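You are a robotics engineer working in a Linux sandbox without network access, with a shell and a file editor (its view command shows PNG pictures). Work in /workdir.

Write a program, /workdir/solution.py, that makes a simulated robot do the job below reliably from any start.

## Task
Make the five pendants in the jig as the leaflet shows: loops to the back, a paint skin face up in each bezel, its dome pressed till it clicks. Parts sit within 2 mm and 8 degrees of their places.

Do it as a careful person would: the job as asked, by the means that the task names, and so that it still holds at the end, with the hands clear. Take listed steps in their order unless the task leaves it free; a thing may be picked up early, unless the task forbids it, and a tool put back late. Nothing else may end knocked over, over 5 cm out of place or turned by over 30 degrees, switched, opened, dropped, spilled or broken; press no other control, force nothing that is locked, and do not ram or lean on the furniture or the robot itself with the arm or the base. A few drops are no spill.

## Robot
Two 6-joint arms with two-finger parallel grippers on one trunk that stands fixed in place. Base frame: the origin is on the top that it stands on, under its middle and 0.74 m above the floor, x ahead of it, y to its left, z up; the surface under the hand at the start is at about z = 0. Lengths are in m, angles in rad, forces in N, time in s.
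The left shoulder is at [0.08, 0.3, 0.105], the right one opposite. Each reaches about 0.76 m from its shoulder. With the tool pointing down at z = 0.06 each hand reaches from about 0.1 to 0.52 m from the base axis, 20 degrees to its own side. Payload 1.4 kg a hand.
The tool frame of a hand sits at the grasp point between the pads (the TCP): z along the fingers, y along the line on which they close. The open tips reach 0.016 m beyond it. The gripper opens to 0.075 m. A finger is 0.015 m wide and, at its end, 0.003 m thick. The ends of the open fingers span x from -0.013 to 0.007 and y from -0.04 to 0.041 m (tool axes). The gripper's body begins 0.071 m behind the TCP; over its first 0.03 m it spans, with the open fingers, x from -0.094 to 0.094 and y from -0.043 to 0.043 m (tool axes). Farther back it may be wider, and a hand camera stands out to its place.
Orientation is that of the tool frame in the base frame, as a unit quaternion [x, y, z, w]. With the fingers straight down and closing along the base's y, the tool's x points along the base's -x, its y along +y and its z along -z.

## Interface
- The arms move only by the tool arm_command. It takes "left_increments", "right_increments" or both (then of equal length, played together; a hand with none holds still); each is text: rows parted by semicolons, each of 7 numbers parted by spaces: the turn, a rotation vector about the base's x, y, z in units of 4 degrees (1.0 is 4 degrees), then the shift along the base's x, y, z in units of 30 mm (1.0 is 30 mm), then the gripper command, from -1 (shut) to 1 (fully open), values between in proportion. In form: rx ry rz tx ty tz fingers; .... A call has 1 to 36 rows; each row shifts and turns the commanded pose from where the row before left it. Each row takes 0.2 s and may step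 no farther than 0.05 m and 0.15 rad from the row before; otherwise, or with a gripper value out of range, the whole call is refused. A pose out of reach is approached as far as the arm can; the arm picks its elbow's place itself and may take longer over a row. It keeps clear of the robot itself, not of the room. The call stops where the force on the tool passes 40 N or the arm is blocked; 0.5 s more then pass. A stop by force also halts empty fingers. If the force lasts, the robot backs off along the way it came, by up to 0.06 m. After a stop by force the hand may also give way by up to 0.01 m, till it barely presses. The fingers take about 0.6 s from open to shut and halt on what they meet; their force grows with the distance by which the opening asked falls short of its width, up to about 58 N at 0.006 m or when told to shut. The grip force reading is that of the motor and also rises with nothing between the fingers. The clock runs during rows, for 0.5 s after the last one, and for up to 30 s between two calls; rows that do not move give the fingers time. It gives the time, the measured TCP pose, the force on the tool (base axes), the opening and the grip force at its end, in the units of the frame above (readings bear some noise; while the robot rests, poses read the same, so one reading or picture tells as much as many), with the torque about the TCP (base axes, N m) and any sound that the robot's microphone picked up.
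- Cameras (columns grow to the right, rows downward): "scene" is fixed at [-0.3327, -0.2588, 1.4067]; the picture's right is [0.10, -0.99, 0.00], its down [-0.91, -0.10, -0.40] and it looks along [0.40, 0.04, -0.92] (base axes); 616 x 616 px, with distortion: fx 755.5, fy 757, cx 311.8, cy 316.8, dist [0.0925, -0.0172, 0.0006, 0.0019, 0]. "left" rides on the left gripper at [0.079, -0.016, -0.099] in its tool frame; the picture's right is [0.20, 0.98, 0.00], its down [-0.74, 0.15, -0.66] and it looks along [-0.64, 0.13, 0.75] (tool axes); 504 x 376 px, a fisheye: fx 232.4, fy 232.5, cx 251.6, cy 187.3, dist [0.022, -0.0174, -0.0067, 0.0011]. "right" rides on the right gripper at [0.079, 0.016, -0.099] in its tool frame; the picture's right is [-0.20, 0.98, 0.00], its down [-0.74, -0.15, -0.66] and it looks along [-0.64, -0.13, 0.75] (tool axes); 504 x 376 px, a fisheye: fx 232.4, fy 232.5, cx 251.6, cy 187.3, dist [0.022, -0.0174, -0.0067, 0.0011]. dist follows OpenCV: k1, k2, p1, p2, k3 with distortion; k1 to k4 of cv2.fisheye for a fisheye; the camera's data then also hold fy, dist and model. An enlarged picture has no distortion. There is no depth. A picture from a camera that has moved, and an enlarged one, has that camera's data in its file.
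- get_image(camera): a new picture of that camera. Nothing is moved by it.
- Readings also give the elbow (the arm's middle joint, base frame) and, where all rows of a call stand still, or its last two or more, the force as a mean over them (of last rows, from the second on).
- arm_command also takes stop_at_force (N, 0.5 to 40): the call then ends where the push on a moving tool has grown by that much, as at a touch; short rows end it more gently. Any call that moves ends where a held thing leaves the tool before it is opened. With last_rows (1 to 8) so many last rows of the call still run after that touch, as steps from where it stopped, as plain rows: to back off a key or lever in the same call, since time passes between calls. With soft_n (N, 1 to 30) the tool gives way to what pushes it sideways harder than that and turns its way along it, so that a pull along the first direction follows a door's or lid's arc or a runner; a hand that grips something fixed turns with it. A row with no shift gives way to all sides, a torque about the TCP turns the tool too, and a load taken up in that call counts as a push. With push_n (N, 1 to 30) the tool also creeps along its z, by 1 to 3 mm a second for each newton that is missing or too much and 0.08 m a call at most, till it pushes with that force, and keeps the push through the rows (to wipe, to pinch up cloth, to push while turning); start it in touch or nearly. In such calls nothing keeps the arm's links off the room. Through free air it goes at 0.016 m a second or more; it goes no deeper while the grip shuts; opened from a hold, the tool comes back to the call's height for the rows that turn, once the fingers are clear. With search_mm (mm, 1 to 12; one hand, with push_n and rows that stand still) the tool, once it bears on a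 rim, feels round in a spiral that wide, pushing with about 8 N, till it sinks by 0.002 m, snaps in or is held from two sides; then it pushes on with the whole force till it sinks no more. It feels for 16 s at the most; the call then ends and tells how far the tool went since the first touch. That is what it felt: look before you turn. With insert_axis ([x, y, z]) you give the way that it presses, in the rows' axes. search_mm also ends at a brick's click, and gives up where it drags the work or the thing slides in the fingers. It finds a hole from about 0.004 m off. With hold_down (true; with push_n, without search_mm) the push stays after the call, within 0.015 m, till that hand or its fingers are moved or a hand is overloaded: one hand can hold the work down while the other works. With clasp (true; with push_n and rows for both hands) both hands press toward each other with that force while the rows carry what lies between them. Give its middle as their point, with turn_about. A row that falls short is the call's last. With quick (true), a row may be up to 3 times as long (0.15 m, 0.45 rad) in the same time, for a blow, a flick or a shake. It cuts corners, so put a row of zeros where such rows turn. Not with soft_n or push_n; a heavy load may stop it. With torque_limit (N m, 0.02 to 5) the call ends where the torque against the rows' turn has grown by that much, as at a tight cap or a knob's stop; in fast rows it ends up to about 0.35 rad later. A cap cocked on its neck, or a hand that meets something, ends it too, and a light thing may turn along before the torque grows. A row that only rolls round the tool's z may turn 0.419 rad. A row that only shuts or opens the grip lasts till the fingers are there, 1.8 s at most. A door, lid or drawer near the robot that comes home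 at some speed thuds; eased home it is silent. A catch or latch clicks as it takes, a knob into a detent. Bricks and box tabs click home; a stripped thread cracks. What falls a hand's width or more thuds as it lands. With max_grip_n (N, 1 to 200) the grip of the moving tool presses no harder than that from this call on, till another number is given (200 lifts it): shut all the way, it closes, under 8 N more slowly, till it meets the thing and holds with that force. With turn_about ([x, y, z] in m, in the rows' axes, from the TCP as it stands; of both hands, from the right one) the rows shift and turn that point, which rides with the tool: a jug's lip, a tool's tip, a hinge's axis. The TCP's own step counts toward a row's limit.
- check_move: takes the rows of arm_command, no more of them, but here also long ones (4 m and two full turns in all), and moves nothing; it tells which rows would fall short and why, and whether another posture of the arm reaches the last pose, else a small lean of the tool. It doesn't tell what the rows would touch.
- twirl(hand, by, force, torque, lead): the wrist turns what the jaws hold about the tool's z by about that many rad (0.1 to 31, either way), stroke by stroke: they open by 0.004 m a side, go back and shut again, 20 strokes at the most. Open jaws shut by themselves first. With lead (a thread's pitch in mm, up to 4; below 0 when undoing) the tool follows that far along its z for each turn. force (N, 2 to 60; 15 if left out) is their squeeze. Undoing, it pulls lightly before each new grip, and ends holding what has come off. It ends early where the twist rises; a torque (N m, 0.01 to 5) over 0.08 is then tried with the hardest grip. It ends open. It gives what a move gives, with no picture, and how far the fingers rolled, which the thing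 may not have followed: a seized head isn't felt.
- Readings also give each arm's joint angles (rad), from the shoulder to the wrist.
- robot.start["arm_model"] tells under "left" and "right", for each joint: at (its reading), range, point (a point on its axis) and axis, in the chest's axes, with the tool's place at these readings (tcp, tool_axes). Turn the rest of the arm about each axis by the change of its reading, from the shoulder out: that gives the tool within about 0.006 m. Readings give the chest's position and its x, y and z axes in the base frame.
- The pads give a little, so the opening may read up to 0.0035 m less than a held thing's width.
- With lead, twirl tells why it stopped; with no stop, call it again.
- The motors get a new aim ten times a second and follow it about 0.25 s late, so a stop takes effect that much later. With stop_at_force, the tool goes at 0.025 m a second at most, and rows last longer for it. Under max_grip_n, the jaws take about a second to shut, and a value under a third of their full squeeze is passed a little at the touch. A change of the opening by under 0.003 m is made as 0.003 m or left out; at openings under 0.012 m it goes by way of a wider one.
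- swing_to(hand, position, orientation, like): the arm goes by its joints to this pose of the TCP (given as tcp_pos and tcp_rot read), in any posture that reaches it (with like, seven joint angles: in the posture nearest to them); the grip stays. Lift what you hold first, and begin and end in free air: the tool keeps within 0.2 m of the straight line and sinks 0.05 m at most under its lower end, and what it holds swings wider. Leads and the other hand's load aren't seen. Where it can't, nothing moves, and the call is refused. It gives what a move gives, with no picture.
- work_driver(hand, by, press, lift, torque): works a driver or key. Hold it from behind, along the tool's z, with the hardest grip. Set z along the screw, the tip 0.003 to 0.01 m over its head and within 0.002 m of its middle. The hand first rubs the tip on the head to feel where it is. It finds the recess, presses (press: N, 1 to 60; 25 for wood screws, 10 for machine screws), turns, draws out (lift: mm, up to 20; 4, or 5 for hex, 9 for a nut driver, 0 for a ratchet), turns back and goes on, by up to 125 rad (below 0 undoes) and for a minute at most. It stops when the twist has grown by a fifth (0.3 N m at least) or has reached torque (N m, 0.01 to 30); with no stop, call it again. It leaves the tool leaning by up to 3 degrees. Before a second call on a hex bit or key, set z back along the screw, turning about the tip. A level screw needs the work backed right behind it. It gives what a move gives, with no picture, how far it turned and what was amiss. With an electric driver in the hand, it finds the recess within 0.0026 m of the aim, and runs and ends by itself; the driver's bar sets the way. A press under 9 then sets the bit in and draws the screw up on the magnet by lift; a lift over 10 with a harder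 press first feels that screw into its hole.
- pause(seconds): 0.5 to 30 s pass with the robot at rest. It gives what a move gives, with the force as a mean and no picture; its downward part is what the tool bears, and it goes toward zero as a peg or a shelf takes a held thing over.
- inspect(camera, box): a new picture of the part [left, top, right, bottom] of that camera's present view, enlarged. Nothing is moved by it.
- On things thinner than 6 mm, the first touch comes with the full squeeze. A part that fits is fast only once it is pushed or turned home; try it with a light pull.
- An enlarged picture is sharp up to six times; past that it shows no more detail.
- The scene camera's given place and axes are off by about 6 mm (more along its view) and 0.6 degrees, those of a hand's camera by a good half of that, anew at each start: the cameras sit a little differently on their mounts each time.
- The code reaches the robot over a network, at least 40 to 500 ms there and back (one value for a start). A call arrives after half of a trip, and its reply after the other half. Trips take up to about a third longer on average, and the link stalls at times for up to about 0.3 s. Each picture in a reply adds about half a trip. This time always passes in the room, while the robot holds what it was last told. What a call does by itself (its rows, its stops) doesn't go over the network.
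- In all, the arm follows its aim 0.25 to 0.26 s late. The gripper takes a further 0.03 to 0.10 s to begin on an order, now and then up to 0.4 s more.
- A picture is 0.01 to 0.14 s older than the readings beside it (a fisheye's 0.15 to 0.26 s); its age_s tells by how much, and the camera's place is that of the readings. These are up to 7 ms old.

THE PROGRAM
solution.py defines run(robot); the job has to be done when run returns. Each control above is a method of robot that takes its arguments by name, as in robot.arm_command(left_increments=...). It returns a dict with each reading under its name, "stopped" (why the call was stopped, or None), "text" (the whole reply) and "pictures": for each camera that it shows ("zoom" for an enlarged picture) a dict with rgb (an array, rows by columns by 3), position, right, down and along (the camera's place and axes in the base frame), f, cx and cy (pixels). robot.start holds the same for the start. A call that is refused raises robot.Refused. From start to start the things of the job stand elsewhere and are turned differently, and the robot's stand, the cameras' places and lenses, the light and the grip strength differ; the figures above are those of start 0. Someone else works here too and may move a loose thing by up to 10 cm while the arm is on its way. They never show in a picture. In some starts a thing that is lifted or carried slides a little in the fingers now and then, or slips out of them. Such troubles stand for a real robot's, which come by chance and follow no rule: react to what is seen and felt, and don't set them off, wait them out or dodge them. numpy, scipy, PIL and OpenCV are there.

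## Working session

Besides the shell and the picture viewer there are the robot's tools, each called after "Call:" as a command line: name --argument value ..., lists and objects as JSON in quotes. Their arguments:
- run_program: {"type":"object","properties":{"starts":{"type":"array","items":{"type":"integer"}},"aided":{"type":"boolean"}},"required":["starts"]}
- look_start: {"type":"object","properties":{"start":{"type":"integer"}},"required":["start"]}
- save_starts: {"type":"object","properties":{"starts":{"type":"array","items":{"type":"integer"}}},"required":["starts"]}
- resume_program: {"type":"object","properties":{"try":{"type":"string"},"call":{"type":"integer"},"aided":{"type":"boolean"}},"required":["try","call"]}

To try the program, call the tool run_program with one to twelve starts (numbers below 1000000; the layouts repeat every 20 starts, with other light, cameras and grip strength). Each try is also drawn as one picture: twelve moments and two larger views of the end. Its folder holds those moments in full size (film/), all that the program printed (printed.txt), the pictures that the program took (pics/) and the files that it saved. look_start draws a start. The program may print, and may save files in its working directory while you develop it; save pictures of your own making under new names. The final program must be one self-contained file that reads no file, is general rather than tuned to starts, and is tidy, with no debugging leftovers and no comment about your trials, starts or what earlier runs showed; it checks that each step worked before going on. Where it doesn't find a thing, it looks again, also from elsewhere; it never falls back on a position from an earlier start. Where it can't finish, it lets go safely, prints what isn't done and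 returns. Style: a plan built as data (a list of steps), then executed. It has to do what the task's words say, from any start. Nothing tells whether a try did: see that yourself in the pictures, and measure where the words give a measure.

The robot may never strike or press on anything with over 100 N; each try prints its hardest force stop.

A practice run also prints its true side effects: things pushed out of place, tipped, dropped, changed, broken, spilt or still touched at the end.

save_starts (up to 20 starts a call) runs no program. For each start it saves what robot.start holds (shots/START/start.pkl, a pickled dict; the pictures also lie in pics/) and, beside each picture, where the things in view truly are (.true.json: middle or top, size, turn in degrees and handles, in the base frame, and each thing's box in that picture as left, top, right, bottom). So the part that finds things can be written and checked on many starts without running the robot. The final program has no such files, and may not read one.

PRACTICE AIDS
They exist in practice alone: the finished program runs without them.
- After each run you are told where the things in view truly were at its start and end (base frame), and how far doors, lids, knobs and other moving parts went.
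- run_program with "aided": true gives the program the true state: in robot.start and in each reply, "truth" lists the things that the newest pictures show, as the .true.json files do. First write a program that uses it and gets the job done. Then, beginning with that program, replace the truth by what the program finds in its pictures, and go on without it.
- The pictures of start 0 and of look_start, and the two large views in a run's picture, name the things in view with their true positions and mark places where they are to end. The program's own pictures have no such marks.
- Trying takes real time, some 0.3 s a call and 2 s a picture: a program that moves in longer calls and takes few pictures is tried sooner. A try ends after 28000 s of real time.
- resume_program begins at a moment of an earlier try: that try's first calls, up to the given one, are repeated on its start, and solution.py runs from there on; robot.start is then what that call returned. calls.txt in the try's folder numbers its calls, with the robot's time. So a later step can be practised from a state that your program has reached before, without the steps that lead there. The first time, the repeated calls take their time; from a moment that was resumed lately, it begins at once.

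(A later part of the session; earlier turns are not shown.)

```bash
cd /workdir; cat src/e_bench.py
```

```text
# ------------------------------------------------------------------ what is where

COLOURS = {"gold": (1, 0.76, 0.24), "copper": (1, 0.52, 0.28), "silver": (1, 1, 1), "clear": (1, 1, 1),
           "orange": (1, 0.55, 0.28), "purple": (0.63, 0.48, 1), "pink": (1, 0.35, 0.65),
           "green": (0.5, 1, 0.48), "blue": (0.38, 0.54, 1)}
BACKING = (1, 0.82, 0.58)       # the colour of a skin's back
COLOURLESS = ("silver", "clear")
LEVELS = (0.0, BOARD_TOP, POST_TOP)     # the jig's top is about as high as the posts
SURE, FAIR, LIKELY = 0.82, 0.64, 0.52   # shares of a part's edges that agree with a picture


def tilts(*sizes):
    """No tilt, then tilts of these many degrees toward six sides."""
    return [np.eye(4)] + [twist([size * DEG * np.cos(way), size * DEG * np.sin(way), 0, 0, 0, 0])
                          for size in sizes for way in np.arange(6) * np.pi / 3]


def ring(place, radius):
    angles = np.arange(12) * np.pi / 6
    return place[:3, 3] + radius * np.c_[np.cos(angles), np.sin(angles), 0 * angles]


def is_dark_plate(picture, place):
    inside, outside = (picture.sample(picture.rgb, picture.project(
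        apply(place, Contour(BOARD_PLATE, [(growth, 0)], step=8).rings)))[0].mean(1) for growth in (-8, 14))
    return np.percentile(inside, 70) < 0.6 * np.median(outside)


def tints(colours):
    return colours / colours.max(-1, keepdims=True)


def vivid_share(tinted):
    """How many of these tints are those of bare paint or metal."""
    return np.mean(tinted.min(1) < 0.48)


def turned_to_loop(picture, bezel, place):
    """A bezel's pose, turned if the picture shows its loop elsewhere."""
    model, sigma = loop_model(bezel.shape, bezel.flipped), spread(0.1, 2, 0.2, 0.1)
    (_, start), = match(picture, model, place, 0, np.arange(0, 2 * np.pi, bezel.shape.period or 3 * DEG), 0.5 * MM)
    here, there = (fit(picture, model, guess, sigma, 1 * MM) for guess in (place, start))
    if there.count > 15 and there.support > max(0.6, here.support + 0.2):
        return place @ pose(yaw=yaw_of(inv(place) @ there.pose))
    return place


@dataclass(eq=False)
class Fixture:
    """The jig or a board."""
    name: str
    model: Model
    plate: Shape
    z: float            # the height of its model's origin
    top: float          # the height of its plate
    detail: float       # the size of its finest features
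    sure: float         # a fit with this much support needs no second thought
    place: np.ndarray = None

    def distance(self, place):
        """How far a pose lies beyond the plate's edge."""
        beyond = np.abs((inv(self.place) @ place)[:2, 3]) - MM * np.add(self.plate.core, self.plate.radius)
        return np.linalg.norm(np.maximum(beyond, 0))

    def seek(self, picture, pivot):
        """The best fit in the picture of a hand that may be higher than it reads, and tilted about a pivot."""
        camera, best = picture.camera, Fit(None, 0.0, 0)
        for height, tilt in product((0, 12 * MM, -12 * MM), tilts(3, 6)):
            error = pose(*pivot) @ raised(tilt, height) @ pose(*-pivot)
            picture.camera = error @ camera
            (_, start), = match(picture, self.model, self.place, 0.055, np.arange(-10, 11, 2) * DEG, self.detail)
            found = fit(picture, self.model, self.place, spread(3, 6, 30, 8), 3.6 * self.detail, start)
            if found.support > best.support + 0.02 and found.count > 40:
                best = found._replace(pose=inv(error) @ found.pose)
            if best.support > self.sure:
                break
        picture.camera = camera
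        return best


@dataclass(eq=False)
class Part:
    """A bezel, skin or dome.  Its pose is kept against what it is on: a fixture, an arm or its bezel."""
    kind: str
    colour: str
    pendant: Pendant
    on: object = None
    local: np.ndarray = None
    missing: bool = True
    flipped: bool = False           # whether it lies upside down
    fell: bool = False              # whether it may have turned over since it was last in a hand
    left_at: np.ndarray = None      # where it was when it last left a hand
    done: set = field(default_factory=set)      # the actions that have been carried out on it

    @property
    def shape(self):
        return self.pendant.shape

    @property
    def name(self):
        return f"{self.colour} {self.shape.name} {self.kind}"

    @property
    def model(self):
        return part_model(self.kind, self.shape, self.flipped)

    @property
    def tint(self):
        return BACKING if self.flipped and self.kind == "skin" else COLOURS[self.colour]

    @property
    def growth(self):
        return WALL if self.kind == "bezel" else 0.0

    @property
    def period(self):
        return 2 * np.pi if self.kind == "bezel" else self.shape.period

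    @property
    def place(self):
        return self.on.place @ self.local

    def set(self, place, on=None):
        self.on = on or self.on
        self.local = inv(self.on.place) @ place

    def sides(self):
        """The ways up that it may lie."""
        return [replace(self, flipped=flipped) for flipped in (False, True)] if self.fell else [self]

    def width(self, turn):
        return self.shape.width(turn) + 2 * self.growth * MM

    def solid(self, beyond=0.0):
        return apply(self.place, hull(self.shape, self.growth + beyond, 0, HEIGHTS[self.kind]))

    def turns(self, step, most=np.pi):
        """The turns, this far apart, at which it may look different."""
        count = int(min(most, self.period / 2) / step)
        return step * np.arange(-count, count + 1)

    def spread(self, tilt, yaw, xy, z):
        return spread(tilt, yaw if self.period else 0, xy, z)


class Bench:
    """The arms, the fixtures and the parts, and the ways of looking at them."""

    def __init__(self, robot):
        self.robot = robot
        self.arms = [Arm(robot, side) for side in ("left", "right")]
        self.scene = Picture(robot.start["pictures"]["scene"]).camera
        self.jig = Fixture("jig", JIG_AND_PLATE, JIG_PLATE, JIG_TOP, JIG_TOP, 1.5 * MM, 0.78)
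        self.boards = [Fixture("board", BOARD, BOARD_PLATE, 0.0, BOARD_TOP, 3 * MM, 0.97) for _ in range(2)]
        self.fixtures = [self.jig, *self.boards]
        self.parts = ([Part("bezel", pendant.metal, pendant) for pendant in LEAFLET]
                      + [Part("skin", pendant.paint, pendant) for pendant in LEAFLET]
                      + [Part("dome", "clear", pendant) for pendant in LEAFLET])
        self.misleading = []        # (name, pose) of sightings that a closer look did not bear out

    def bezel(self, part):
        return self.parts[LEAFLET.index(part.pendant)]

    def known(self, but=None):
        """The parts whose places are known, but for one and what lies in it."""
        return [part for part in self.parts if not part.missing and but not in (part, part.on)]

    def contents(self, part):
        return [other for other in self.parts if other.on is part]

    def held(self):
        return next((part for part in self.parts if part.on in self.arms), None)

    def release(self, part, place):
        """Notes that a part has left the hand at this pose."""
        part.set(place, self.nearest_fixture(place))
        part.left_at = place

    def lose(self, part):
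        """Notes that a part is not where it was, so that it is sought again."""
        part.missing, part.fell = True, part.left_at is not None
        part.done.clear()

    def doubt(self, part):
        """Gives up a sighting of a part, so that it is sought elsewhere."""
        self.misleading.append((part.name, part.place))
        self.lose(part)

    def seat(self, part):
        """Where a part is to rest in the jig."""
        if part.kind == "bezel":
            return self.jig.place @ pose(*np.multiply(part.pendant.nest, MM))
        return self.bezel(part).place @ pose(z=FLOOR + (HEIGHTS["skin"] if part.kind == "dome" else 0))

    def posts(self):
        return [(board, pose(x, y, POST_TOP)) for board in self.boards for x, y in POSTS]

    def bare_posts(self, but=None):
        """The posts near which no part is known to be."""
        return [(board, post) for board, post in self.posts()
                if all(apart(other.place, board.place @ post) > 50 * MM for other in self.known(but))]

    def floor(self, place):
        """The height of the plate or the table under a pose."""
        return max([fixture.top for fixture in self.fixtures if fixture.distance(place) == 0], default=0.0)

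    def level(self, place):
        """The height at which a part would lie at this pose."""
        on_post = any(apart(board.place @ post, place) < 10 * MM for board, post in self.posts())
        return POST_TOP if on_post else self.floor(place)

    def nearest_fixture(self, place):
        return min(self.fixtures, key=lambda fixture: fixture.distance(place))

    def obstacles(self, but):
        """Points on the edges of the plates and on the tops of the fences, the posts and the other parts."""
        return np.vstack([apply(self.jig.place, FENCE_POINTS)]
                         + [apply(levelled(fixture.place, fixture.top), hull(fixture.plate, 0, 0, 0))
                            for fixture in self.fixtures]
                         + [apply(board.place @ post, hull(POST, 0, 0, 0)) for board, post in self.posts()]
                         + [part.solid(-inset) for part in self.known(but) for inset in (0, 7)])

    # Searching

    def scene_view(self, place, radius):
        return enlarge(self.robot, "scene", self.scene, ring(levelled(place, 0), radius))

    def notice_fixture(self, picture, fixture, guess, radius):
        """Looks in one picture for a fixture within this distance of a guess."""
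        guess = levelled(guess, fixture.z)
        cell, most = (2 * MM, 40) if fixture is self.jig else (4 * MM, 88)
        whole = len(fixture.model.edges(np.array([0, 0, 1.0]))[0])
        for _, start in match(picture, fixture.model, guess, radius, np.arange(-most, most + 1, 4) * DEG, cell, 4):
            if any(other is not fixture and other.place is not None and apart(other.place, start) < 0.13
                   for other in self.fixtures):
                continue
            found = fit(picture, fixture.model, start, spread(2, 4, 10, 5), 8 * MM)
            if (found.support > 0.6 and found.support * found.count > 0.5 * whole
                    and (fixture is self.jig or is_dark_plate(picture, found.pose))):
                fixture.place = levelled(found.pose, fixture.z)
                return

    def sightings(self, picture, around, radius, levels):
        """What one picture shows near a pose: the part that fits best at each spot, and its pose."""
        candidates, sought = [], [side for part in self.parts for side in part.sides()]
        for model, level in product(dict.fromkeys(part.model for part in sought), levels):
            alike = [part for part in sought if part.model is model]
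            guess = pose(*around[:2, 3], level, -np.pi / 2)
            for score, start in match(picture, model, guess, radius, alike[0].turns(6 * DEG), 1.0 * MM, 6):
                part = next((part for part in alike if score > 0.2 and self.stands_out(picture, part, start)), None)
                if part:
                    found = fit(picture, model, start, part.spread(3, 5, 3, 4), 2 * MM)
                    candidates.append((score * found.support, found, part))
        best = []
        for _, found, part in sorted(candidates, key=lambda candidate: -candidate[0]):
            if found.support > LIKELY and all(apart(found.pose, place) > 25 * MM for _, place in best):
                best.append((part, found.pose))
        return best

    def notice_parts(self, picture, around, radius, levels, on_posts=False):
        """Looks in one picture for the parts that are missing."""
        eye = picture.camera[:3, 3]
        for seen, place in self.sightings(picture, around, radius, levels):
            ray = place[:3, 3] - eye
            place = pose(*(eye + ray * (self.level(place) - eye[2]) / ray[2]), yaw_of(place))
            if ((self.level(place) == POST_TOP or not on_posts)
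                    and all(apart(other.place, place) > 20 * MM for other in self.known())):
                self.notice(seen, place)

    def notice_stray(self, picture, part, around, radius):
        """Looks in one picture for a part that may have fallen aslant onto other things."""
        self.mask_others(picture, part)
        guess = levelled(around, self.floor(around) + 4 * MM)
        side, found = self.measure_sides(picture, part, guess, (3, 10, 5, 5), radius, turn=np.pi)
        if found.support > FAIR:
            self.notice(side, found.pose)

    def notice(self, seen, place):
        """Takes a sighting for a missing part of that look, unless it is of a known part or has misled twice."""
        misled = sum(apart(at, place) < 15 * MM for name, at in self.misleading if name == seen.name)
        known = any(apart(other.place, place) < 30 * MM for other in self.known() if other.name == seen.name)
        part = min((part for part in self.parts if part.missing and part.name == seen.name),
                   key=lambda part: part.pendant is not seen.pendant, default=None)
        if part and misled < 2 and not known and any(arm.radius(place) < arm.LONGEST for arm in self.arms):
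            part.set(place, self.nearest_fixture(place))
            part.missing, part.flipped = False, seen.flipped

    def face(self, part, place):
        """Points spread over what shows of a part's top."""
        height = HEIGHTS["skin"] if part.kind == "skin" else 5 * MM
        return apply(place, np.vstack([hull(part.shape, -inset, height, height) for inset in (3, 6, 9)]))

    def has_colour(self, picture, part, place):
        """Whether a part's top shows its colour; a sheen may grey half of a skin."""
        def agree(colours):
            own, *others = np.linalg.norm(tints(np.median(colours, 0)) - [part.tint, *COLOURS.values()], axis=1)
            return own < min(0.35, min(others) + 0.1)

        colours = picture.colours(self.face(part, place))
        if colours is None:
            return False
        deepest = colours[np.argsort(tints(colours).min(1))[:int(0.4 * len(colours))]]
        return agree(colours) or part.kind == "skin" and agree(deepest)

    def may_be(self, picture, part, place):
        """Whether the colours at a pose allow for a part; what lies under a dome shows, but pale."""
        if part.kind != "dome":
            return self.has_colour(picture, part, place)
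        colours = picture.colours(self.face(part, place))
        return colours is not None and vivid_share(tints(colours)) < 0.25

    def stands_out(self, picture, part, place):
        """Whether a part would look like this; on a dark board, brightness tells silver from glass."""
        around = picture.colours(apply(place, hull(part.shape, 9, 0, 0)))
        if around is None or not self.has_colour(picture, part, place):
            return False
        contrast = np.median(picture.colours(self.face(part, place)).mean(1)) / np.median(around.mean(1))
        if np.median(around) > 0.45 or part.colour not in COLOURLESS:
            return True
        return 1.1 < contrast < 3 if part.colour == "clear" else contrast > 1.6

    # Measuring

    def mask(self, picture, parts):
        for part in parts:
            picture.hide(part.solid(0.3), margin=2)

    def mask_others(self, picture, part):
        """Hides what would pass for a stray part: other parts, but of those it may lie on only the edges."""
        others = self.known(part)
        self.mask(picture, [other for other in others if other.kind == "dome" or self.jig.distance(other.place) > 0])
        bezels = [(other.model, other.place) for other in others if other.kind == "bezel"]
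        for model, place in [(JIG, self.jig.place), *bezels]:
            radius = int(0.9 * MM / picture.pixel_size(place[:3, 3])) + 1
            for pixel in seen_edges(picture, model, place)[1]:
                cv2.circle(picture.hidden, pixel.round().astype(int).tolist(), radius, 1, -1)

    def settle_on(self, arm, fixture, picture, found):
        """Takes over a fit of a fixture: for the arm's corrections, the fixture and the picture."""
        change = arm.learn(found.pose, fixture.place)
        fixture.place = levelled(change @ found.pose, fixture.z)
        picture.camera = change @ picture.camera

    def register(self, arm, fixture):
        """Measures the hand against a fixture that may be some way off; tells whether it was seen."""
        picture = arm.view(apply(fixture.place, hull(fixture.plate, 30, 0, 0)))
        self.mask(picture, [part for part in self.known() if part.on is arm])
        found = fixture.seek(picture, arm.hand[:3, 3])
        if found.support > 0.6:
            self.settle_on(arm, fixture, picture, found)
        return found.support > 0.6

    def view_nest(self, arm, part):
        """A picture of a part's nest; the hand is measured against the fences in it."""
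        picture = arm.view(ring(self.seat(self.bezel(part)), 52 * MM))
        bare = picture.hidden.copy()
        self.mask(picture, self.known())
        found = fit(picture, JIG, self.jig.place, spread(1, 2, 5, 3), 3 * MM)
        if found.support < 0.75:
            (_, start), = match(picture, JIG, self.jig.place, 10 * MM, np.arange(-2, 3) * DEG, 1.0 * MM)
            found = max(found, fit(picture, JIG, self.jig.place, spread(1, 2, 5, 3), 3 * MM, start),
                        key=lambda tried: tried.support)
        if found.support < 0.55 or found.count < 25:
            raise Trouble(f"the {arm.side} hand cannot make out the nest")
        self.settle_on(arm, self.jig, picture, found)
        picture.hidden = bare
        return picture

    def measure(self, picture, part, guess, sigma, radius, levels=(), turn=20 * DEG):
        """The best fit of a part within this distance and turn of a guess.

        sigma says how far off it is expected to be.  Where the picture does not bear that out,
        the part is also tried aslant and at these other levels.  In a wide search its colour has to agree.
        """
        model = part.model
        by_colour = radius > 10 * MM and not part.done and not self.contents(part)

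        def upright():
            yield fit(picture, model, guess, part.spread(*sigma), min(radius, 2 * MM))
            for _, start in match(picture, model, guess, radius, part.turns(3 * DEG, turn), 0.6 * MM):
                yield fit(picture, model, start, part.spread(*sigma), 1.5 * MM)
            if part.on in self.arms:
                yield fit(picture, model, raised(guess, -2.5 * MM), part.spread(*sigma), 2 * MM)

        def aslant():
            turns = part.turns(6 * DEG, turn + 12 * DEG)
            for tilt, base in product(tilts(11, 23), [guess] + [levelled(guess, z) for z in levels]):
                for _, start in match(picture, model, base @ tilt, radius + 3 * MM, turns, 0.9 * MM,
                                      1 + int(radius / (30 * MM))):
                    yield fit(picture, model, start, part.spread(8, 8, 5, 5), 3 * MM)

        def best_of(fits):
            best = Fit(guess, 0.0, 0)
            for found in fits:
                if (found.support > best.support + 0.03 and found.support * found.count > 40
                        and (not by_colour or self.may_be(picture, part, found.pose))):
                    best = found
                if best.support > SURE:
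                    break
            return best

        best = best_of(upright())
        if best.support < FAIR:
            other = best_of(aslant())
            best = other if other.support > max(best.support + 0.12, FAIR) else best
        if best.support > LIKELY and part.kind == "bezel":
            best = best._replace(pose=turned_to_loop(picture, part, best.pose))
        return best

    def measure_sides(self, picture, part, *bounds, **options):
        """Measures a part each way up that it may lie; gives the way that fits best, and that fit."""
        fits = [(side, self.measure(picture, side, *bounds, **options)) for side in part.sides()]
        return max(fits, key=lambda tried: tried[1].support)

    def locate(self, picture, part, *bounds, **options):
        """Measures a part near its last pose; tells whether it is there."""
        side, found = self.measure_sides(picture, part, part.place, *bounds, **options)
        if found.support > LIKELY:
            part.set(found.pose)
            part.flipped = side.flipped
        return found.support > LIKELY

    def band(self, picture, bezel, rings, side=0):
        """The tints on rings in a bezel, all round or on its near (1) or far (-1) side; None if hidden."""
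        toward = side * apply(inv(bezel.place), picture.camera[:3, 3])[:2] if side else None
        points = Contour(bezel.shape, rings, toward=toward, cone=0.5).rings.reshape(-1, 3)
        colours = picture.colours(apply(bezel.place, points))
        if colours is None:
            raise Trouble(f"the {bezel.name} is hidden")
        return tints(colours)

    def is_glazed(self, picture, bezel):
        """Whether all of a bezel's opening looks pale, as it does under a dome."""
        return vivid_share(self.band(picture, bezel, [(-inset, RIM / MM) for inset in (1, 2, 4, 7, 11)])) < 0.06

    def lies_flat(self, picture, skin):
        """Whether a skin's paint covers its bezel's floor up to the far wall, and none of the rim."""
        bezel = self.bezel(skin)
        paint = np.median(self.band(picture, bezel, [(-inset, RIM / MM) for inset in (5, 8, 11)]), 0)
        metal = np.array(COLOURS[bezel.colour])
        floor, rim = (np.mean((band - (paint + metal) / 2) @ (paint - metal) > 0)
                      for band in (self.band(picture, bezel, [(-1.6, (FLOOR + HEIGHTS["skin"]) / MM)], -1),
                                   self.band(picture, bezel, [(1.6, RIM / MM)])))
        return np.linalg.norm(paint - COLOURS[skin.colour]) < 0.4 and floor > 0.8 and rim < 0.08
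```

```bash
cd /workdir; sed -n 1,300p src/f_work.py
```

```text
# ------------------------------------------------------------------ getting about

HOVER = 25 * MM
ROOM = 10 * MM      # between the hand and the robot itself, as a rule


def leaning(degrees):
    """A lean of the hand about the line on which it closes; above zero its body goes away from the camera."""
    return twist([-degrees * DEG, 0, 0, 0, 0, 0])


def within(hand, goal, across, height):
    """Whether the hand is at a goal; the limits also hold for the rim of a part between its fingers."""
    miss = untwist(inv(goal) @ hand)
    shift = (hand - goal)[:3, 3]
    return (np.linalg.norm(shift[:2]) < across and abs(miss[2]) * 20 * MM < across
            and abs(shift[2]) < height and np.linalg.norm(miss[:2]) * 20 * MM < height)


class Scout(Bench):
    """Moves the arms, one at a time, and finds things."""

    def __init__(self, robot):
        super().__init__(robot)
        self.away = set(self.arms)      # the arms that are not parked
        self.reach = {}
        self.failed_searches = Counter()

    def park(self, arm):
        if arm in self.away:
            arm.open_to(FULL_OPENING)
            arm.travel(arm.station(0, 0.22, 0.12))
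            self.away.remove(arm)

    def make_room(self, arm):
        for other in self.arms:
            if other is not arm:
                self.park(other)

    def use(self, arm):
        """Gets an arm ready for work: the other one is parked, and its camera knows the fingertips."""
        self.make_room(arm)
        self.away.add(arm)
        for bearing, radius, z in ((0, 0.22, 0.12), (0, 0.3, 0.09), (40, 0.3, 0.09), (20, 0.2, 0.07),
                                   (55, 0.2, 0.07), (-20, 0.28, 0.12), (60, 0.3, 0.14)):
            if not arm.knows_tips:
                arm.open_to(FULL_OPENING)
                arm.travel(arm.station(arm.inward * bearing * DEG, radius, z))
                arm.find_tips()
        if not arm.knows_tips:
            raise Trouble(f"the {arm.side} camera cannot make out its fingertips")

    def reaches(self, arm, hand, room=ROOM):
        """Whether an arm can work at a pose, with this much room to spare."""
        key = arm, room, (hand.round(4) + 0).tobytes()
        if key not in self.reach:
            self.reach[key] = arm.spans(hand) and self.has_room(arm, hand, room)
        return self.reach[key]

    def has_room(self, arm, hand, room):
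        """Near its foot, the mast or the other arm, the robot is asked whether the hand is clear of it."""
        across = arm.inward * hand[1, 3] > 0.05
        if min(arm.radius(hand), np.linalg.norm(hand[:2, 3])) > 0.2 and not across:
            return True
        self.make_room(arm)
        tighter = pose(*(room * unit(arm.foot - hand[:2, 3]) * (-1 if across else 1)), -3 * MM) @ hand
        return arm.clear([raised(hand, HOVER + arm.RISE)]
                         + [tighter @ pose(yaw=side * room / 0.12) for side in (1, -1)])

    def steer(self, arm, goal, look, across, height, easing=0.15):
        """Lowers the hand onto goal() and looks, again and again, till it is truly there."""
        for attempt in range(9):
            arm.lower(goal())
            look()
            slack = 1 + easing * max(attempt - 2, 0)
            if within(arm.hand, goal(), slack * across, slack * height):
                return
        raise Trouble(f"the {arm.side} hand does not settle where it should")

    def lookouts(self):
        """Moves the hands from one high view to the next; gives each arm as it arrives."""
        for bearing, radius in ((0, 0.22), (50, 0.22), (-50, 0.24), (25, 0.3), (-80, 0.26), (60, 0.33)):
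            for arm in self.arms[::-1]:
                goal = arm.station(arm.inward * bearing * DEG, radius, 0.12)
                work_there = any(fixture.place is not None and apart(fixture.place, goal) < 0.3
                                 for fixture in self.fixtures)
                if bearing >= 0 or work_there:
                    self.make_room(arm)
                    self.away.add(arm)
                    arm.travel(goal)
                    yield arm

    def survey(self):
        """Finds the jig, the boards and the parts; the hands look where the scene camera cannot."""
        def unseen():
            return [fixture for fixture in self.fixtures if fixture.place is None]

        def notice(picture, x, y):
            for fixture in unseen():
                self.notice_fixture(picture, fixture, pose(x, y, 0, -np.pi / 2), 0.2)

        self.make_room(None)
        lookouts = self.lookouts()
        while unseen():
            for y in (-0.42, -0.14, 0.14, 0.42):
                if unseen():
                    notice(self.scene_view(pose(0.23, y), 0.33), 0.23, y)
            if unseen():
                arm = next(lookouts, None)
                if arm is None:
                    raise Trouble(f"the {unseen()[0].name} is nowhere to be seen")
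                notice(arm.view(ring(levelled(arm.hand, 0), 0.3)), *arm.hand[:2, 3])
        for board in self.boards:
            self.notice_parts(self.scene_view(board.place, 0.17), board.place, 0.13, [POST_TOP], on_posts=True)
        for spot in self.bare_spots():
            if len(self.known()) < len(self.parts):
                self.look_over(spot)

    def bare_spots(self):
        """The middles of those halves of the boards that have bare posts, the barest first."""
        halves = Counter((board, np.sign(post[0, 3])) for board, post in self.bare_posts())
        return [board.place @ pose(70 * MM * side) for (board, side), _ in halves.most_common()]

    def look_over(self, spot, stray=None):
        """Looks for missing parts round a spot with the hand that is nearer to it."""
        arm = min(self.arms, key=lambda arm: arm.radius(spot) + 0.05 * (arm not in self.away))
        self.use(arm)
        arm.open_to(FULL_OPENING)
        bearing, radius = np.clip(arm.bearing(spot), -1.4, 1.4), np.clip(arm.radius(spot) + 0.03, 0.2, 0.35)
        arm.travel(arm.station(bearing, radius, 0.1))
        fixture = self.nearest_fixture(spot)
        if fixture.distance(spot) < 40 * MM and not self.register(arm, fixture):
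            self.notice_fixture(arm.view(ring(levelled(spot, 0), 0.3)), fixture, fixture.place, 0.12)
            self.register(arm, fixture)
        picture = arm.view(ring(levelled(spot, 0), 0.13))
        self.notice_parts(picture, spot, 0.1, [POST_TOP, BOARD_TOP / 2], on_posts=stray is None)
        if stray and stray.missing:
            self.notice_stray(picture, stray, spot, 0.085)

    def look_from_scene(self, spot):
        self.make_room(None)
        fixture = self.nearest_fixture(spot)
        self.notice_fixture(self.scene_view(fixture.place, 0.28), fixture, fixture.place, 0.12)
        self.notice_parts(self.scene_view(spot, 0.16), spot, 0.11, [BOARD_TOP])

    def search(self, part):
        """Looks for a missing part, where it is likely and then all over; it yields at each sighting."""
        likely = self.bare_spots()
        if part.left_at is not None:
            likely = [pose(y=y * MM) @ part.left_at for y in (0, 50, -50)]
        elif part.on is not None:
            likely.sort(key=lambda spot: apart(spot, part.place))
        ys = [fixture.place[1, 3] for fixture in self.fixtures]
        all_over = [pose(x, y) for x in (0.13, 0.3) for y in np.arange(min(ys) - 0.15, max(ys) + 0.24, 0.16)]
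        all_over.sort(key=lambda spot: apart(spot, likely[0]) if likely else 0)
        by_hand, from_scene = partial(self.look_over, stray=part), self.look_from_scene
        if self.failed_searches[part] < 2:
            for look, spots in ((by_hand, likely), (from_scene, all_over), (by_hand, all_over)):
                for spot in spots:
                    look(spot)
                    if not part.missing:
                        yield
        self.failed_searches[part] += 1
        self.misleading.clear()
        raise Trouble(f"the {part.name} is nowhere to be seen")


# ------------------------------------------------------------------ handling the parts

# For each kind, in metres.  tips, highest: how far above its underside the fingertips take it, as a rule
# and at the most.  barrier: how far above its seat the fence or rim round it ends.  drop: how far above
# its seat it is let go at the least.  across: how well it has to be centred for that.
Handling = namedtuple("Handling", "tips highest barrier drop across")
HANDLING = {"bezel": Handling(4.5 * MM, 7.0 * MM, FENCE_HEIGHT, 1.7 * MM, 0.7 * MM),
            "skin": Handling(0.6 * MM, 1.7 * MM, RIM - FLOOR, 1.5 * MM, 0.9 * MM),
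            "dome": Handling(4.0 * MM, 5.5 * MM, RIM - FLOOR - HEIGHTS["skin"], 4.5 * MM, 0.9 * MM)}

# turn and lean: of the hand against the part.  spare: between an open finger and the part.
# hand: its pose in the part's frame.  cost: how awkward the grip is.
Grip = namedtuple("Grip", "turn lean spare hand cost")
LEANS = (0, -6, 8, -12, 16, -18, 24)
STEEP = 30      # the lean at which a part is taken to be turned over
SPARES = (7 * MM, 3.5 * MM)
NEAT, AWKWARD, BLOCKED = 1.7, 4.2, 8.0      # costs; only a neat grip will do for seating a part

# How a part is carried.  spin is its turn against where it is to rest: on a post of a board or,
# where post is None, in its seat.  A part that is upside down goes to one of the jig's LEDGES instead.
Carry = namedtuple("Carry", "arm grip spin fixture post")
LEDGES = [pose(x * MM, 67 * MM, 11 * MM) for x in (-82, 82)]       # just above its back edge, beside the nests


def tip_corners(hand, opening):
    return apply(hand, [(x * opening / 2, y * TIP_HALF_WIDTH, 0) for x in (-1, 1) for y in (-1, 1)])


class Worker(Scout):
    """Carries out the steps."""

    def __init__(self, robot):
        super().__init__(robot)
        self.carry = None

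    # Choosing how to carry

    def grip_on(self, part, place, obstacles, turn, lean, spare):
        """A grip on a part, raised as far as it may be to keep the fingers off what stands round it."""
        handling, width = HANDLING[part.kind], part.width(turn)
        hand = pose(z=handling.tips, yaw=turn) @ leaning(lean)
        x, y, z = apply(inv(place @ hand), obstacles).T
        above = np.maximum(z, 0)
        in_the_way = ((np.abs(x) > width / 2 - 2 * MM) & (np.abs(x) < width / 2 + spare + 5 * MM + 0.2 * above)
                      & (y > -7.5 * MM) & (y < 7.5 * MM + 0.87 * above))
        lift = max([0, *(z[in_the_way] + 0.8 * MM)]
                   + [self.floor(pose(*corner)) - corner[2] - 1.0 * MM
                      for corner in tip_corners(place @ hand, width + 2 * spare)])
        excess = max(handling.tips + lift - handling.highest, 0)
        skew = 0 if part.shape is ROUND else round(abs(wrap(turn, np.pi / 2)), 3)
        cost = (abs(lean) * (lean != STEEP) / (8 if part.kind == "skin" else 10) + 2 * (spare < SPARES[0])
                + (2 + skew / 2 if skew else 0) + (BLOCKED + 2 * excess / MM if excess else 0))
        return Grip(turn, lean, spare, raised(hand, lift - excess), cost)

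    def grips(self, part, place, leans=LEANS):
        turns = np.arange(0, 360, 15) * DEG
        if part.kind == "bezel":        # the fingers keep off the loop
            turns = turns[np.abs(np.cos(turns)) > 0.7]
        obstacles = self.obstacles(part)
        obstacles = obstacles[np.linalg.norm(obstacles - place[:3, 3], axis=1) < 60 * MM]
        return [self.grip_on(part, place, obstacles, *style) for style in product(turns, leans, SPARES)]

    def way(self, part, start, end, grips, most=NEAT, room=ROOM):
        """The best arm, grip of at most this cost and spin that take a part between two poses, or None."""
        arms = [arm for arm in self.arms if max(arm.radius(start), arm.radius(end)) < arm.LONGEST]
        ends = {spin: end @ pose(yaw=spin) for spin in np.arange(0, 2 * np.pi - DEG, part.period or 15 * DEG)}
        options = []
        for arm, grip in product(arms, [grip for grip in grips if grip.cost <= most]):
            cost = (grip.cost + arm.strain(start @ grip.hand) + 0.3 * (arm not in self.away)
                    + 0.3 * abs(np.sin(grip.turn)) * (part.kind == "bezel"))
            options += [(cost + arm.strain(ends[spin] @ grip.hand), arm, grip, spin) for spin in ends]
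        for _, arm, grip, spin in sorted(options, key=lambda option: option[0]):
            if all(self.reaches(arm, place @ grip.hand, room) for place in (start, ends[spin])):
                return arm, grip, spin
        return None

    def onward(self, part, start):
        """How to carry a part from a pose to its seat or, if it is upside down, to a ledge; or None."""
        if not part.flipped:
            way = self.way(part, start, self.seat(part), self.grips(part, start))
            return way and Carry(*way, self.jig, None)
        # The gripper's body hangs low on the side that it leans to; it has to miss the parts and the leaflet.
        grips = [grip for grip in self.grips(part, start, [STEEP]) if grip.cost <= NEAT
                 and self.level(start) == POST_TOP
                 and apply(inv(self.jig.place) @ start @ grip.hand, [0, 0.094, 0.1])[1] < 0.1]
        options = [(arm, grip, ledge, [start @ grip.hand, self.jig.place @ ledge @ leaning(-STEEP)])
                   for arm, grip, ledge in product(self.arms, grips, LEDGES)]
        for arm, grip, ledge, hands in sorted(options, key=lambda option: sum(map(option[0].strain, option[3]))):
            if all(self.reaches(arm, hand) for hand in hands):
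                return Carry(arm, grip, 0.0, self.jig, ledge)
        return None

    def choose(self, part):
        """How to carry a part: straight onward if that can be done, else to an empty post, or None."""
        self.reach.clear()
        if carry := self.onward(part, part.place):
            return carry
        grips = self.grips(part, part.place)
        empty = sorted(self.bare_posts(), key=lambda spot: apart(spot[0].place @ spot[1], self.seat(part)))
        demands = ((0, ROOM), (NEAT, ROOM), (AWKWARD, ROOM), (BLOCKED, ROOM / 3), (np.inf, ROOM / 3))
        for demand, turn, (board, post) in product(demands, (0, 75, -75) if part.period else (0,), empty):
            post = post @ pose(yaw=turn * DEG - np.pi / 2 - yaw_of(board.place))
            way = self.way(part, part.place, board.place @ post, grips, *demand)
            if way and self.onward(part, board.place @ post):
                return Carry(*way, board, post)
        return None

    def stance(self, place, turns):
        """An arm that can work at a pose with one of these turns, and the hand's pose against it."""
        self.reach.clear()
        arms = sorted(self.arms, key=lambda arm: arm not in self.away)
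        for lean, arm, turn in product(LEANS[:4], arms, turns):
            hand = pose(yaw=turn * DEG) @ leaning(lean)
            if self.reaches(arm, place @ hand):
                self.use(arm)
                return arm, hand
        raise Trouble("no arm reaches the nest")

    # Picking

    def sight(self, arm, part, sigma, radius, levels=()):
        """Measures a part that lies under the hand; where it does not show, that pose is not tried again."""
        picture = arm.view(part.solid(radius / MM + 3))
        if part.kind == "dome" and part.on is self.jig:
            self.mask_others(picture, part)
        seen = self.locate(picture, part, sigma, radius, levels)
        if not seen:
            arm.failed.append(arm.hand)
        return seen

    def approach(self, part):
```

```bash
cd /workdir; sed -n 301,600p src/f_work.py; cat src/g_plan.py
```

```text
        """Brings the open hand over a part and measures it afresh; tells whether it is there."""
        arm, grip = self.carry[:2]
        self.use(arm)
        arm.open_to(part.width(grip.turn) + 2 * SPARES[0])
        goal = part.place @ grip.hand
        arm.lower(raised(goal, max(HOVER, arm.SAFE_HEIGHT - goal[2, 3])))
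        fixture = self.nearest_fixture(part.place)
        if fixture.distance(part.place) < 40 * MM:
            self.register(arm, fixture)
        if not self.sight(arm, part, (1, 10, 10, 1.5), 24 * MM, LEVELS):
            self.doubt(part)
        return not part.missing

    def suits(self, part, most):
        """Fits the chosen grip to the part as it was last measured; tells whether it still serves."""
        arm, chosen = self.carry[:2]
        grip = self.grip_on(part, part.place, self.obstacles(part), *chosen[:3])
        self.carry = self.carry._replace(grip=grip)
        goal = part.place @ grip.hand
        return (grip.cost <= most and abs(yaw_of(inv(arm.hand) @ goal)) < 20 * DEG
                and self.reaches(arm, goal, ROOM / 5))

    def pick(self, part, attempt):
        def look():
            if not self.sight(arm, part, (0.7, 3, 3, 1.5), 5 * MM):
                raise Trouble(f"the {part.name} is not where it was")

        arm, grip = self.carry[:2]
        arm.open_to(part.width(grip.turn) + 2 * grip.spare)
        above = max(other.solid()[:, 2].max() for other in [part, *self.contents(part)]) + 4 * MM
        above -= (part.place @ grip.hand)[2, 3]
        self.steer(arm, lambda: raised(part.place @ grip.hand, above), look, grip.spare / 2, 3 * MM)
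        self.steer(arm, lambda: part.place @ grip.hand, look, 1.2 * MM, 0.9 * MM, 0.15 * (1 + attempt))
        arm.grip()
        if arm.opening > part.width(grip.turn) + 2 * MM:
            self.let_go(arm)
            self.doubt(part)
            raise Trouble(f"the fingers meet something wider than the {part.name}")
        part.set(part.place, arm)
        part.local[0, 3] = 0
        part.done.clear()
        arm.rise(HOVER + 5 * MM)
        self.check_grip(arm, part)
        turn = 20 * DEG if grip.cost <= NEAT else 50 * DEG
        if not self.locate(arm.view(part.solid(8)), part, (1.5, 3, 0.8, 1.5), 4 * MM, turn=turn):
            raise Trouble(f"the {part.name} cannot be made out in the hand")

    def fetch(self, part, attempt):
        """Finds a part and picks it up in a grip that suits where it goes next."""
        search, costs = self.search(part), [NEAT, AWKWARD, BLOCKED, np.inf]
        while costs:
            if part.missing:
                next(search)
            self.carry, flipped = self.choose(part), part.flipped
            if self.carry is None:
                if self.level(part.place) == POST_TOP:
                    break
                self.doubt(part)
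            elif self.approach(part) and self.suits(part, costs.pop(0)) and part.flipped == flipped:
                part.fell = False
                return self.pick(part, attempt)
        raise Trouble(f"no grip suits the {part.name}")

    def check_grip(self, arm, part):
        if not arm.holds():
            raise Trouble(f"the {part.name} has slipped out of the hand")

    def follow(self, picture, part):
        """Measures a held part again if it has slid in the fingers; a dome is too faint for that."""
        if part.kind == "dome":
            return
        unmoved = fit(picture, part.model, part.place, spread(0.1, 0.1, 0.1, 0.05), 0.4 * MM).support > FAIR
        if not unmoved and not self.locate(picture, part, (2, 3, 1, 2), 6 * MM):
            raise Trouble(f"the {part.name} cannot be made out in the hand")

    # Placing

    def look_at_nest(self, arm, part):
        """Measures the hand against the nest and against the bezel in it; gives the picture."""
        picture = self.view_nest(arm, part)
        bezel, bare = self.bezel(part), picture.hidden.copy()
        if part is not bezel:
            self.mask(picture, [other for other in self.known(bezel) if other.kind != "dome"])
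            found = fit(picture, bezel.model, levelled(bezel.place, JIG_TOP), spread(0.2, 1, 0.5, 0.1), 2 * MM)
            if found.support < LIKELY:
                raise Trouble(f"the {bezel.name} cannot be made out in its nest")
            bezel.set(found.pose)
            picture.hidden = bare
        return picture

    def put(self, part):
        """Carries the held part to its seat or post and lets go of it there."""
        arm, _, spin, fixture, post = self.carry
        handling = HANDLING[part.kind]
        barrier, least = (handling.barrier, handling.drop) if post is None else (0, 1.7 * MM)

        def rest():
            return (self.seat(part) if post is None else fixture.place @ post) @ pose(yaw=spin)

        def goal(height=None):
            if height is None:
                height = max(least, barrier + 1.3 * MM - tip_corners(inv(part.local), arm.opening)[:, 2].min())
            return raised(rest(), height) @ inv(part.local)

        def look(widely=False):
            self.check_grip(arm, part)
            if widely or post is not None:
                self.follow(arm.view(part.solid(8)), part)
                if not self.register(arm, fixture):
                    raise Trouble(f"the {arm.side} hand cannot make out the {fixture.name}")
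            else:
                self.follow(self.look_at_nest(arm, part), part)
            if tilt_of(goal()) > 35 * DEG or arm.margin(goal()) < 0.03:
                raise Trouble(f"the {part.name} sits too far askew in the hand")

        arm.lower(goal(barrier + 20 * MM))
        look(widely=True)
        self.steer(arm, lambda: goal(barrier + 6 * MM), look, 1.5 * MM, 2.5 * MM)
        self.steer(arm, goal, look, handling.across if post is None else 1.5 * MM, 1.4 * MM)
        self.release(part, rest())
        self.let_go(arm)

    def let_go(self, arm):
        arm.grip(arm.opening + 12 * MM)
        arm.rise(HOVER)

    def set_aside(self, part, lean=0, height=None):
        """Lays the held part down on a free spot of the table, or lets go of it at this height over one."""
        arm = part.on
        spots = [arm.station(bearing * DEG, radius, 0) for bearing in range(-85, 86, 5)
                 for radius in (0.2, 0.23, 0.26, 0.29, 0.32, 0.35)]
        free = [spot for spot in spots
                if spot[0, 3] < self.jig.place[0, 3] + 0.03 and np.linalg.norm(spot[:2, 3]) > 0.2
                and all(apart(other.place, spot) > 70 * MM for other in self.known(part))]
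        free.sort(key=lambda spot: 0.01 * apart(spot, self.jig.place)
                  - min(self.nearest_fixture(spot).distance(spot), 45 * MM))
        height = height or 1 * MM - min(apply(part.local, hull(part.shape, part.growth, 0, 0))[:, 2].min(), 0)
        goals = (raised(spot, height) @ leaning(lean) for spot in free)
        goal = next((goal for goal in goals if self.reaches(arm, goal)), None)
        if goal is None:
            raise Trouble(f"there is no room to lay down the {part.name}")
        arm.travel(raised(goal, arm.CARRY_HEIGHT))
        arm.lower(raised(goal, 9 * MM))
        arm.lower(goal)
        self.release(part, levelled(part.place, 0))
        self.let_go(arm)

    def turn_over(self, part):
        """Drags the lightly held part over the jig's back edge, where it pivots in the fingers, and lays it down."""
        arm, ledge = self.carry.arm, self.carry.post
        outline = apply(part.local, part.model.edges(np.array([0, 0, 1.0]))[0])
        swing = np.linalg.norm(outline[outline[:, 1] < 0, 1:], axis=1).max()

        def behind(distance, above=0.0, lean=-STEEP):
            return raised(self.jig.place @ ledge, max(swing - 24 * MM, 0) + above) @ pose(y=distance) @ leaning(lean)

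        arm.lower(behind(-25 * MM, HOVER, -6))
        self.check_grip(arm, part)
        if not self.register(arm, self.jig):
            raise Trouble(f"the {arm.side} hand cannot make out the jig")
        arm.travel(behind(30 * MM, 35 * MM))
        arm.lower(behind(30 * MM, 10 * MM))
        arm.lower(behind(30 * MM))
        arm.play([arm.aim] * 2, max_grip_n=4)
        for distance in (12, 2, -10, -12):
            shift = (behind(distance * MM) - arm.hand)[:3, 3]
            arm.move([pose(*shift * share) @ arm.aim for share in (0.25, 0.5, 0.75, 1, 1)])
        arm.rise(2 * HOVER)
        self.check_grip(arm, part)
        self.set_aside(part, -STEEP, swing)
        self.lose(part)

    # Checking and mending

    def visit(self, part):
        """Brings an open hand over a part's nest; gives its arm."""
        place = levelled(self.seat(self.bezel(part))) @ pose(z=RIM)
        arm, hand = self.stance(place, (0, 30, -30))
        arm.open_to(55 * MM)
        arm.lower(raised(place @ hand, HOVER))
        if not self.register(arm, self.jig):
            raise Trouble(f"the {arm.side} hand cannot make out the jig")
        return arm

    def is_seated(self, arm, part, slack=1.0):
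        """Looks whether a part lies in its seat, and notes where it is."""
        picture = self.look_at_nest(arm, part)
        bezel, seat = self.bezel(part), self.seat(part)
        if (part.kind == "skin" and self.lies_flat(picture, part)
                or part.kind == "dome" and self.is_glazed(picture, bezel)):
            part.set(seat, bezel)
            part.missing = False
            return True
        part.set(levelled(part.place, seat[2, 3]), self.jig)
        if part.kind == "dome":
            self.mask_others(picture, part)
        sigma = (0.5, 3, 2, 0.3) if part is bezel else (3, 3, 2, 2)
        part.missing = not self.locate(picture, part, sigma, 20 * MM, [JIG_TOP + RIM])
        miss = inv(seat) @ part.place
        if (part is not bezel or part.missing or part.flipped or np.linalg.norm(miss[:2, 3]) > slack * 1.2 * MM
                or abs(yaw_of(miss)) > slack * 4 * DEG or tilt_of(miss) > 4 * DEG or miss[2, 3] > 1.8 * MM):
            return False
        part.set(levelled(part.place, JIG_TOP))
        return True

    def tuck(self, part, turns):
        """Closes the fingers on a part just above its bezel's rim, so that an edge resting there slips in."""
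        def rim():
            return levelled(self.bezel(part).place, JIG_TOP + RIM + 2.5 * MM)

        arm, hand = self.stance(rim(), turns)
        width = part.width(yaw_of(hand))
        arm.open_to(width + 22 * MM)
        arm.lower(raised(rim() @ hand, HOVER))
        self.register(arm, self.jig)
        for height, across, up in ((14 * MM, 3 * MM, 3 * MM), (0, 0.7 * MM, 0.6 * MM)):
            self.steer(arm, lambda: raised(rim() @ hand, height), lambda: self.look_at_nest(arm, part), across, up)
        arm.grip(width + 0.5 * MM)
        self.let_go(arm)
        return arm

    def settles(self, arm, part, slack):
        """Whether a part that was let go at its nest is seated, if need be after tucking it in."""
        if self.is_seated(arm, part, slack):
            return True
        for turns in ((0,), (90, -90)):
            astray = part.kind != "dome" if part.missing else apart(part.place, self.seat(part)) > 8 * MM
            if part.kind == "bezel" or part.flipped or astray:
                break
            if self.is_seated(self.tuck(part, turns), part, slack):
                return True
        return False

    def back_off(self):
        """Takes the hands straight up out of the work, and notes a part that has slipped out."""
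        for arm in self.away:
            arm.play([raised(arm.aim, max(arm.CARRY_HEIGHT - arm.hand[2, 3], 0))] * 3)
        if self.held() and not self.held().on.holds():
            part = self.held()
            self.release(part, part.place)
            self.lose(part)

    def clear_away(self):
        """Puts down what is still held and parks the hands."""
        try:
            if self.held():
                self.set_aside(self.held())
            self.make_room(None)
        except Trouble as trouble:
            print(f"The hands are not parked: {trouble}.")

    # The steps

    def seat_part(self, part, attempt):
        """Brings a part into its seat, by way of a post if need be."""
        slack = min(1 + 0.15 * attempt, 1.6)
        if part.on is not None and part is not self.held() and apart(part.place, self.seat(part)) < 30 * MM:
            if self.settles(self.visit(part), part, slack):
                return
        for _ in range(5):
            if part is not self.held():
                self.fetch(part, attempt)
            if part.flipped and self.carry.fixture is self.jig:
                self.turn_over(part)
                continue
            self.put(part)
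            if self.carry.post is None and self.settles(self.carry.arm, part, slack):
                return
            if self.carry.post is None:
                break
        raise Trouble(f"the {part.name} did not come to rest in its seat")

    def press(self, dome, attempt):
        """Presses a dome with the shut fingertips till it clicks."""
        def top():
            return levelled(self.seat(dome)) @ pose(z=HEIGHTS["dome"] + 7 * MM)

        if attempt > 1:
            self.tuck(dome, (0,) if attempt % 2 else (90, -90))
        arm, hand = self.stance(top(), (0, 30, -30))
        arm.grip()
        arm.lower(raised(top() @ hand, 12 * MM))
        if attempt:
            self.register(arm, self.jig)
        self.look_at_nest(arm, dome)
        self.steer(arm, lambda: top() @ hand, lambda: self.look_at_nest(arm, dome), 1.2 * MM, 2.5 * MM)
        heard = arm.push_down(36 if attempt else 28)
        arm.rise(HOVER)
        if not re.search("snap|click", heard):
            dome.done.clear()
            raise Trouble(f"the {dome.name} did not click")

    def check(self, bezel, attempt):
        """Looks whether a finished pendant still sits well in its nest."""
        if not self.is_seated(self.visit(bezel), bezel, min(1.2 + 0.15 * attempt, 1.7)):
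            bezel.done.clear()
            raise Trouble(f"the {bezel.name} has shifted in its nest")


# ------------------------------------------------------------------ the plan

Step = namedtuple("Step", "stage action part")
ACTIONS = {"seat": Worker.seat_part, "press": Worker.press, "check": Worker.check}
STAGES = (("bezel", ["seat"]), ("skin", ["seat"]), ("dome", ["seat", "press"]), ("bezel", ["check"]))
ROUNDS, TRIES = 3, 3


def make_plan(worker):
    """The leaflet's steps.  Within a stage the parts nearest to the jig go first, which frees their posts."""
    def distance(part):
        return np.inf if part.missing else apart(part.place, worker.jig.place)

    return [Step(stage, action, part)
            for stage, (kind, actions) in enumerate(STAGES)
            for part in sorted((part for part in worker.parts if part.kind == kind), key=distance)
            for action in actions]


def undone(plan):
    return [step for step in plan if step.action not in step.part.done]


def next_step(plan, failures, held):
    """Of the earliest stage, the step for the part in the hand or else the one whose turn it is."""
    first = {}
    for step in undone(plan):
        first.setdefault(step.part.pendant, step)
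    ready = [step for step in first.values() if failures[step] < ROUNDS * TRIES]
    return min(ready, key=lambda step: (step.stage, step.part is not held, failures[step] // TRIES), default=None)


def execute(worker, plan):
    """Works through the plan.  After a round of failed tries, a step starts afresh from its bezel."""
    failures = Counter()
    while step := next_step(plan, failures, worker.held()):
        try:
            if worker.held() and (worker.held() is not step.part or failures[step] % TRIES == 0):
                worker.set_aside(worker.held())
            ACTIONS[step.action](worker, step.part, failures[step])
            step.part.done.add(step.action)
        except (Trouble, worker.robot.Refused) as trouble:
            print(f"To {step.action} the {step.part.name}: {trouble}.")
            worker.back_off()
            failures[step] += 1
            if failures[step] % TRIES == 0:
                worker.bezel(step.part).done.clear()


def run(robot):
    worker = Worker(robot)
    try:
        worker.survey()
    except Trouble as trouble:
        print(f"No pendant is made: {trouble}.")
        return
    plan = make_plan(worker)
    execute(worker, plan)
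    worker.clear_away()
    for step in undone(plan):
        print(f"Not done: {step.action} the {step.part.name}.")
```

```bash
cd /workdir/dev; cat hol.py; echo ------; cat x11.py; echo ------; cat x8.py; echo -----; cat x12.py; echo ------; cat ed.py; cat build.py
```

```text
from lib import *
def lines(shape): return {'rim':Contour(shape,[(0.6,8.1)],step=2.4),'floor':Contour(shape,[(0.3,2)],facing=-1,step=2.4)}
def hollow(p,shape,T):
    out=[]
    for n,l in lines(shape).items():
        pts,px,nr,sg=seen_edges(p,Model(8,30,l),T)
        if len(px)<5: out+= [np.nan]; continue
        o,st=edge_steps(p,px,nr,sg,0.5*MM/p.pixel_size(T[:3,3])+1); out+=[(st[:,0]>1.5*p.faint).mean()]
    return out
def cases(run,lo,hi,every=1):
    R=raw(run); best={}
    for t in fits(run):
        if lo<=t['i']<=hi and 'bezel' in t['name'] and t['who'] in('measure','sightings') and t['support']>best.get(t['i'],{'support':.6})['support']: best[t['i']]=t
    return [(i,picture_of(R,i,t),t) for i,t in list(best.items())[::every]]
if __name__=='__main__':
  for lab,L in (('FLIP',[('036_start58',49,49),('036_start58',58,116),('036_start58',415,523),('036_start58',624,678),('036_start40',150,204),('026_start33',27,56)]),('UP',[('036_start58',544,600),('036_start58',699,812),('036_start40',225,260),('026_start31',10,180),('026_start22',10,180),('024_start17',10,200)])):
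    for a in L:
        C=cases(*a); print(lab,a,' '.join('%d:%s'%(i,'/'.join('%.0f'%(100*v) for v in hollow(p,SH[t['name'][:2]],t['pose']))) for i,p,t in C[::1+len(C)//14]))
------

_seat=Worker.seat_part
def _flip_first(s,part,attempt):
    s.spoilt=getattr(s,'spoilt',set())
    pick=int(abs(s.robot.start['left_tcp_pos'][0]*1e4))
    if part not in s.spoilt and not part.missing and (s.parts.index(part)+pick)%EVERY==0:
        s.spoilt.add(part); s.reach.clear()
        part.flipped=True; s.carry=s.onward(part,part.place); part.flipped=False; s.carry or print('no way',part.name)
        if s.carry and s.approach(part) and s.suits(part,9):
            s.pick(part,0); s.turn_over(part); print('FLIPPED',part.name)
    _seat(s,part,attempt)
ACTIONS['seat']=_flip_first
_let=Worker.set_aside
def _snap_aside(s,part,*a):
    arm=part.on; arm.view(ring(arm.hand,45*MM)); _let(s,part,*a); arm.view(ring(raised(arm.hand,-30*MM),45*MM))
Worker.set_aside=_snap_aside
EVERY=2
------

_put=Worker.put
def _bad_put(s,part):
    s.dropped=getattr(s,'dropped',set()); robot=s.robot
    rng=np.random.default_rng(int(abs(robot.start['left_tcp_pos'][0]*1e4+robot.start['right_tcp_pos'][1]*1e7))+s.parts.index(part))
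    if part not in s.dropped and rng.random()<DROP:
        s.dropped.add(part); arm=part.on
        goal=(s.seat(part) if s.carry.post is None else s.carry.fixture.place@s.carry.post)@pose(yaw=s.carry.spin)@inv(part.local)
        route=arm.route(arm.corrected(goal,-1)); route=[arm.within_limits(p) for p in route+route[-1:]*2]; k=int(rng.integers(min(3,len(route)-3),len(route)-2)); route=route[:k+3]
        key,text=list(arm.rows(route).items())[0]; rows=text.split('; '); g=2*(arm.opening+4*MM)/FULL_OPENING-1
        rows=[r if i<k else ' '.join(r.split()[:6]+['%.4f'%g]) for i,r in enumerate(rows)]
        reply=robot.arm_command(**{key:'; '.join(rows)}); arm.note(reply); arm.aim=arm.read if reply['stopped'] else route[-1]; arm.grip()
        raise Trouble('DROPPED at %d/%d'%(k,len(route)))
    _put(s,part)
Worker.put=_bad_put
DROP=0.35
-----

def run(robot):
    w=Worker(robot); w.survey()
    for arm in w.arms:
        for ledge in LEDGES:
            def behind(d,up=0,lean=-STEEP): return raised(w.jig.place@ledge,up)@pose(y=d)@leaning(lean)
            if not w.reaches(arm,behind(0)): continue
            w.use(arm); arm.open_to(38*MM); out=[]
            arm.lower(behind(-25*MM,HOVER,-6)); w.register(arm,w.jig)
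            arm.travel(behind(30*MM,35*MM))
            for up in (10,0):
                arm.lower(behind(30*MM,up*MM)); a=inv(w.jig.place)@arm.hand; ok=w.register(arm,w.jig); b=inv(w.jig.place)@arm.hand
                out.append('%s %s t%.1f'%(ok,((b-a)[:3,3]*1000).round(0),turn_between(a,b)/DEG))
            arm.travel(behind(-20*MM,6*MM)); arm.lower(behind(-20*MM,3*MM))
            arm.play([raised(arm.aim,-2*MM*k) for k in range(1,16)],stop_at_force=6)
            print(arm.side[0],round(ledge[0,3]*1000),*out,'touch %.1f'%(arm.hand[2,3]*1000-18.75),bool(arm.halted)); arm.rise(40*MM)
    w.make_room(None)
------
import re
def sub(f,a,b):
    f='/workdir/src/'+f; s=open(f).read(); assert s.count(a)==1,(f,s.count(a),a); open(f,'w').write(s.replace(a,b))
def method(f,name,new,indent='    '):
    """replace the def `name` (up to the next line with the same or smaller indent)"""
    f='/workdir/src/'+f; s=open(f).read()
    m=re.findall(r'^%sdef %s\(.*?(?=^\n*(?:%s\S|\S)|\Z)'%(indent,name,indent),s,re.S|re.M) if False else None
    L=s.split('\n'); at=[i for i,l in enumerate(L) if l.startswith(f'{indent}def {name}(')]; assert len(at)==1,(name,at)
    i=at[0]; j=i+1
    while j<len(L) and (not L[j].strip() or L[j].startswith(indent+' ')): j+=1
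    while not L[j-1].strip(): j-=1
    new=new.strip('\n').split('\n') if new.strip() else []
    if not new: j+=1
    open(f,'w').write('\n'.join(L[:i]+new+L[j:]))
import sys,glob
src=''.join(open(f).read() for f in sorted(glob.glob('/workdir/src/*.py')))
if sys.argv[1:]==['final']: out=src
else:
    for f in sys.argv[1:]: src+='\n'+open(f).read()
    out=src+'\n_SOURCE=%r\n'%src+open('/workdir/dev/trace.py').read()+open('/workdir/dev/rec.py').read()
compile(out,'solution','exec'); open('/workdir/solution.py','w').write(out); print(len(src.splitlines()),'lines')
```

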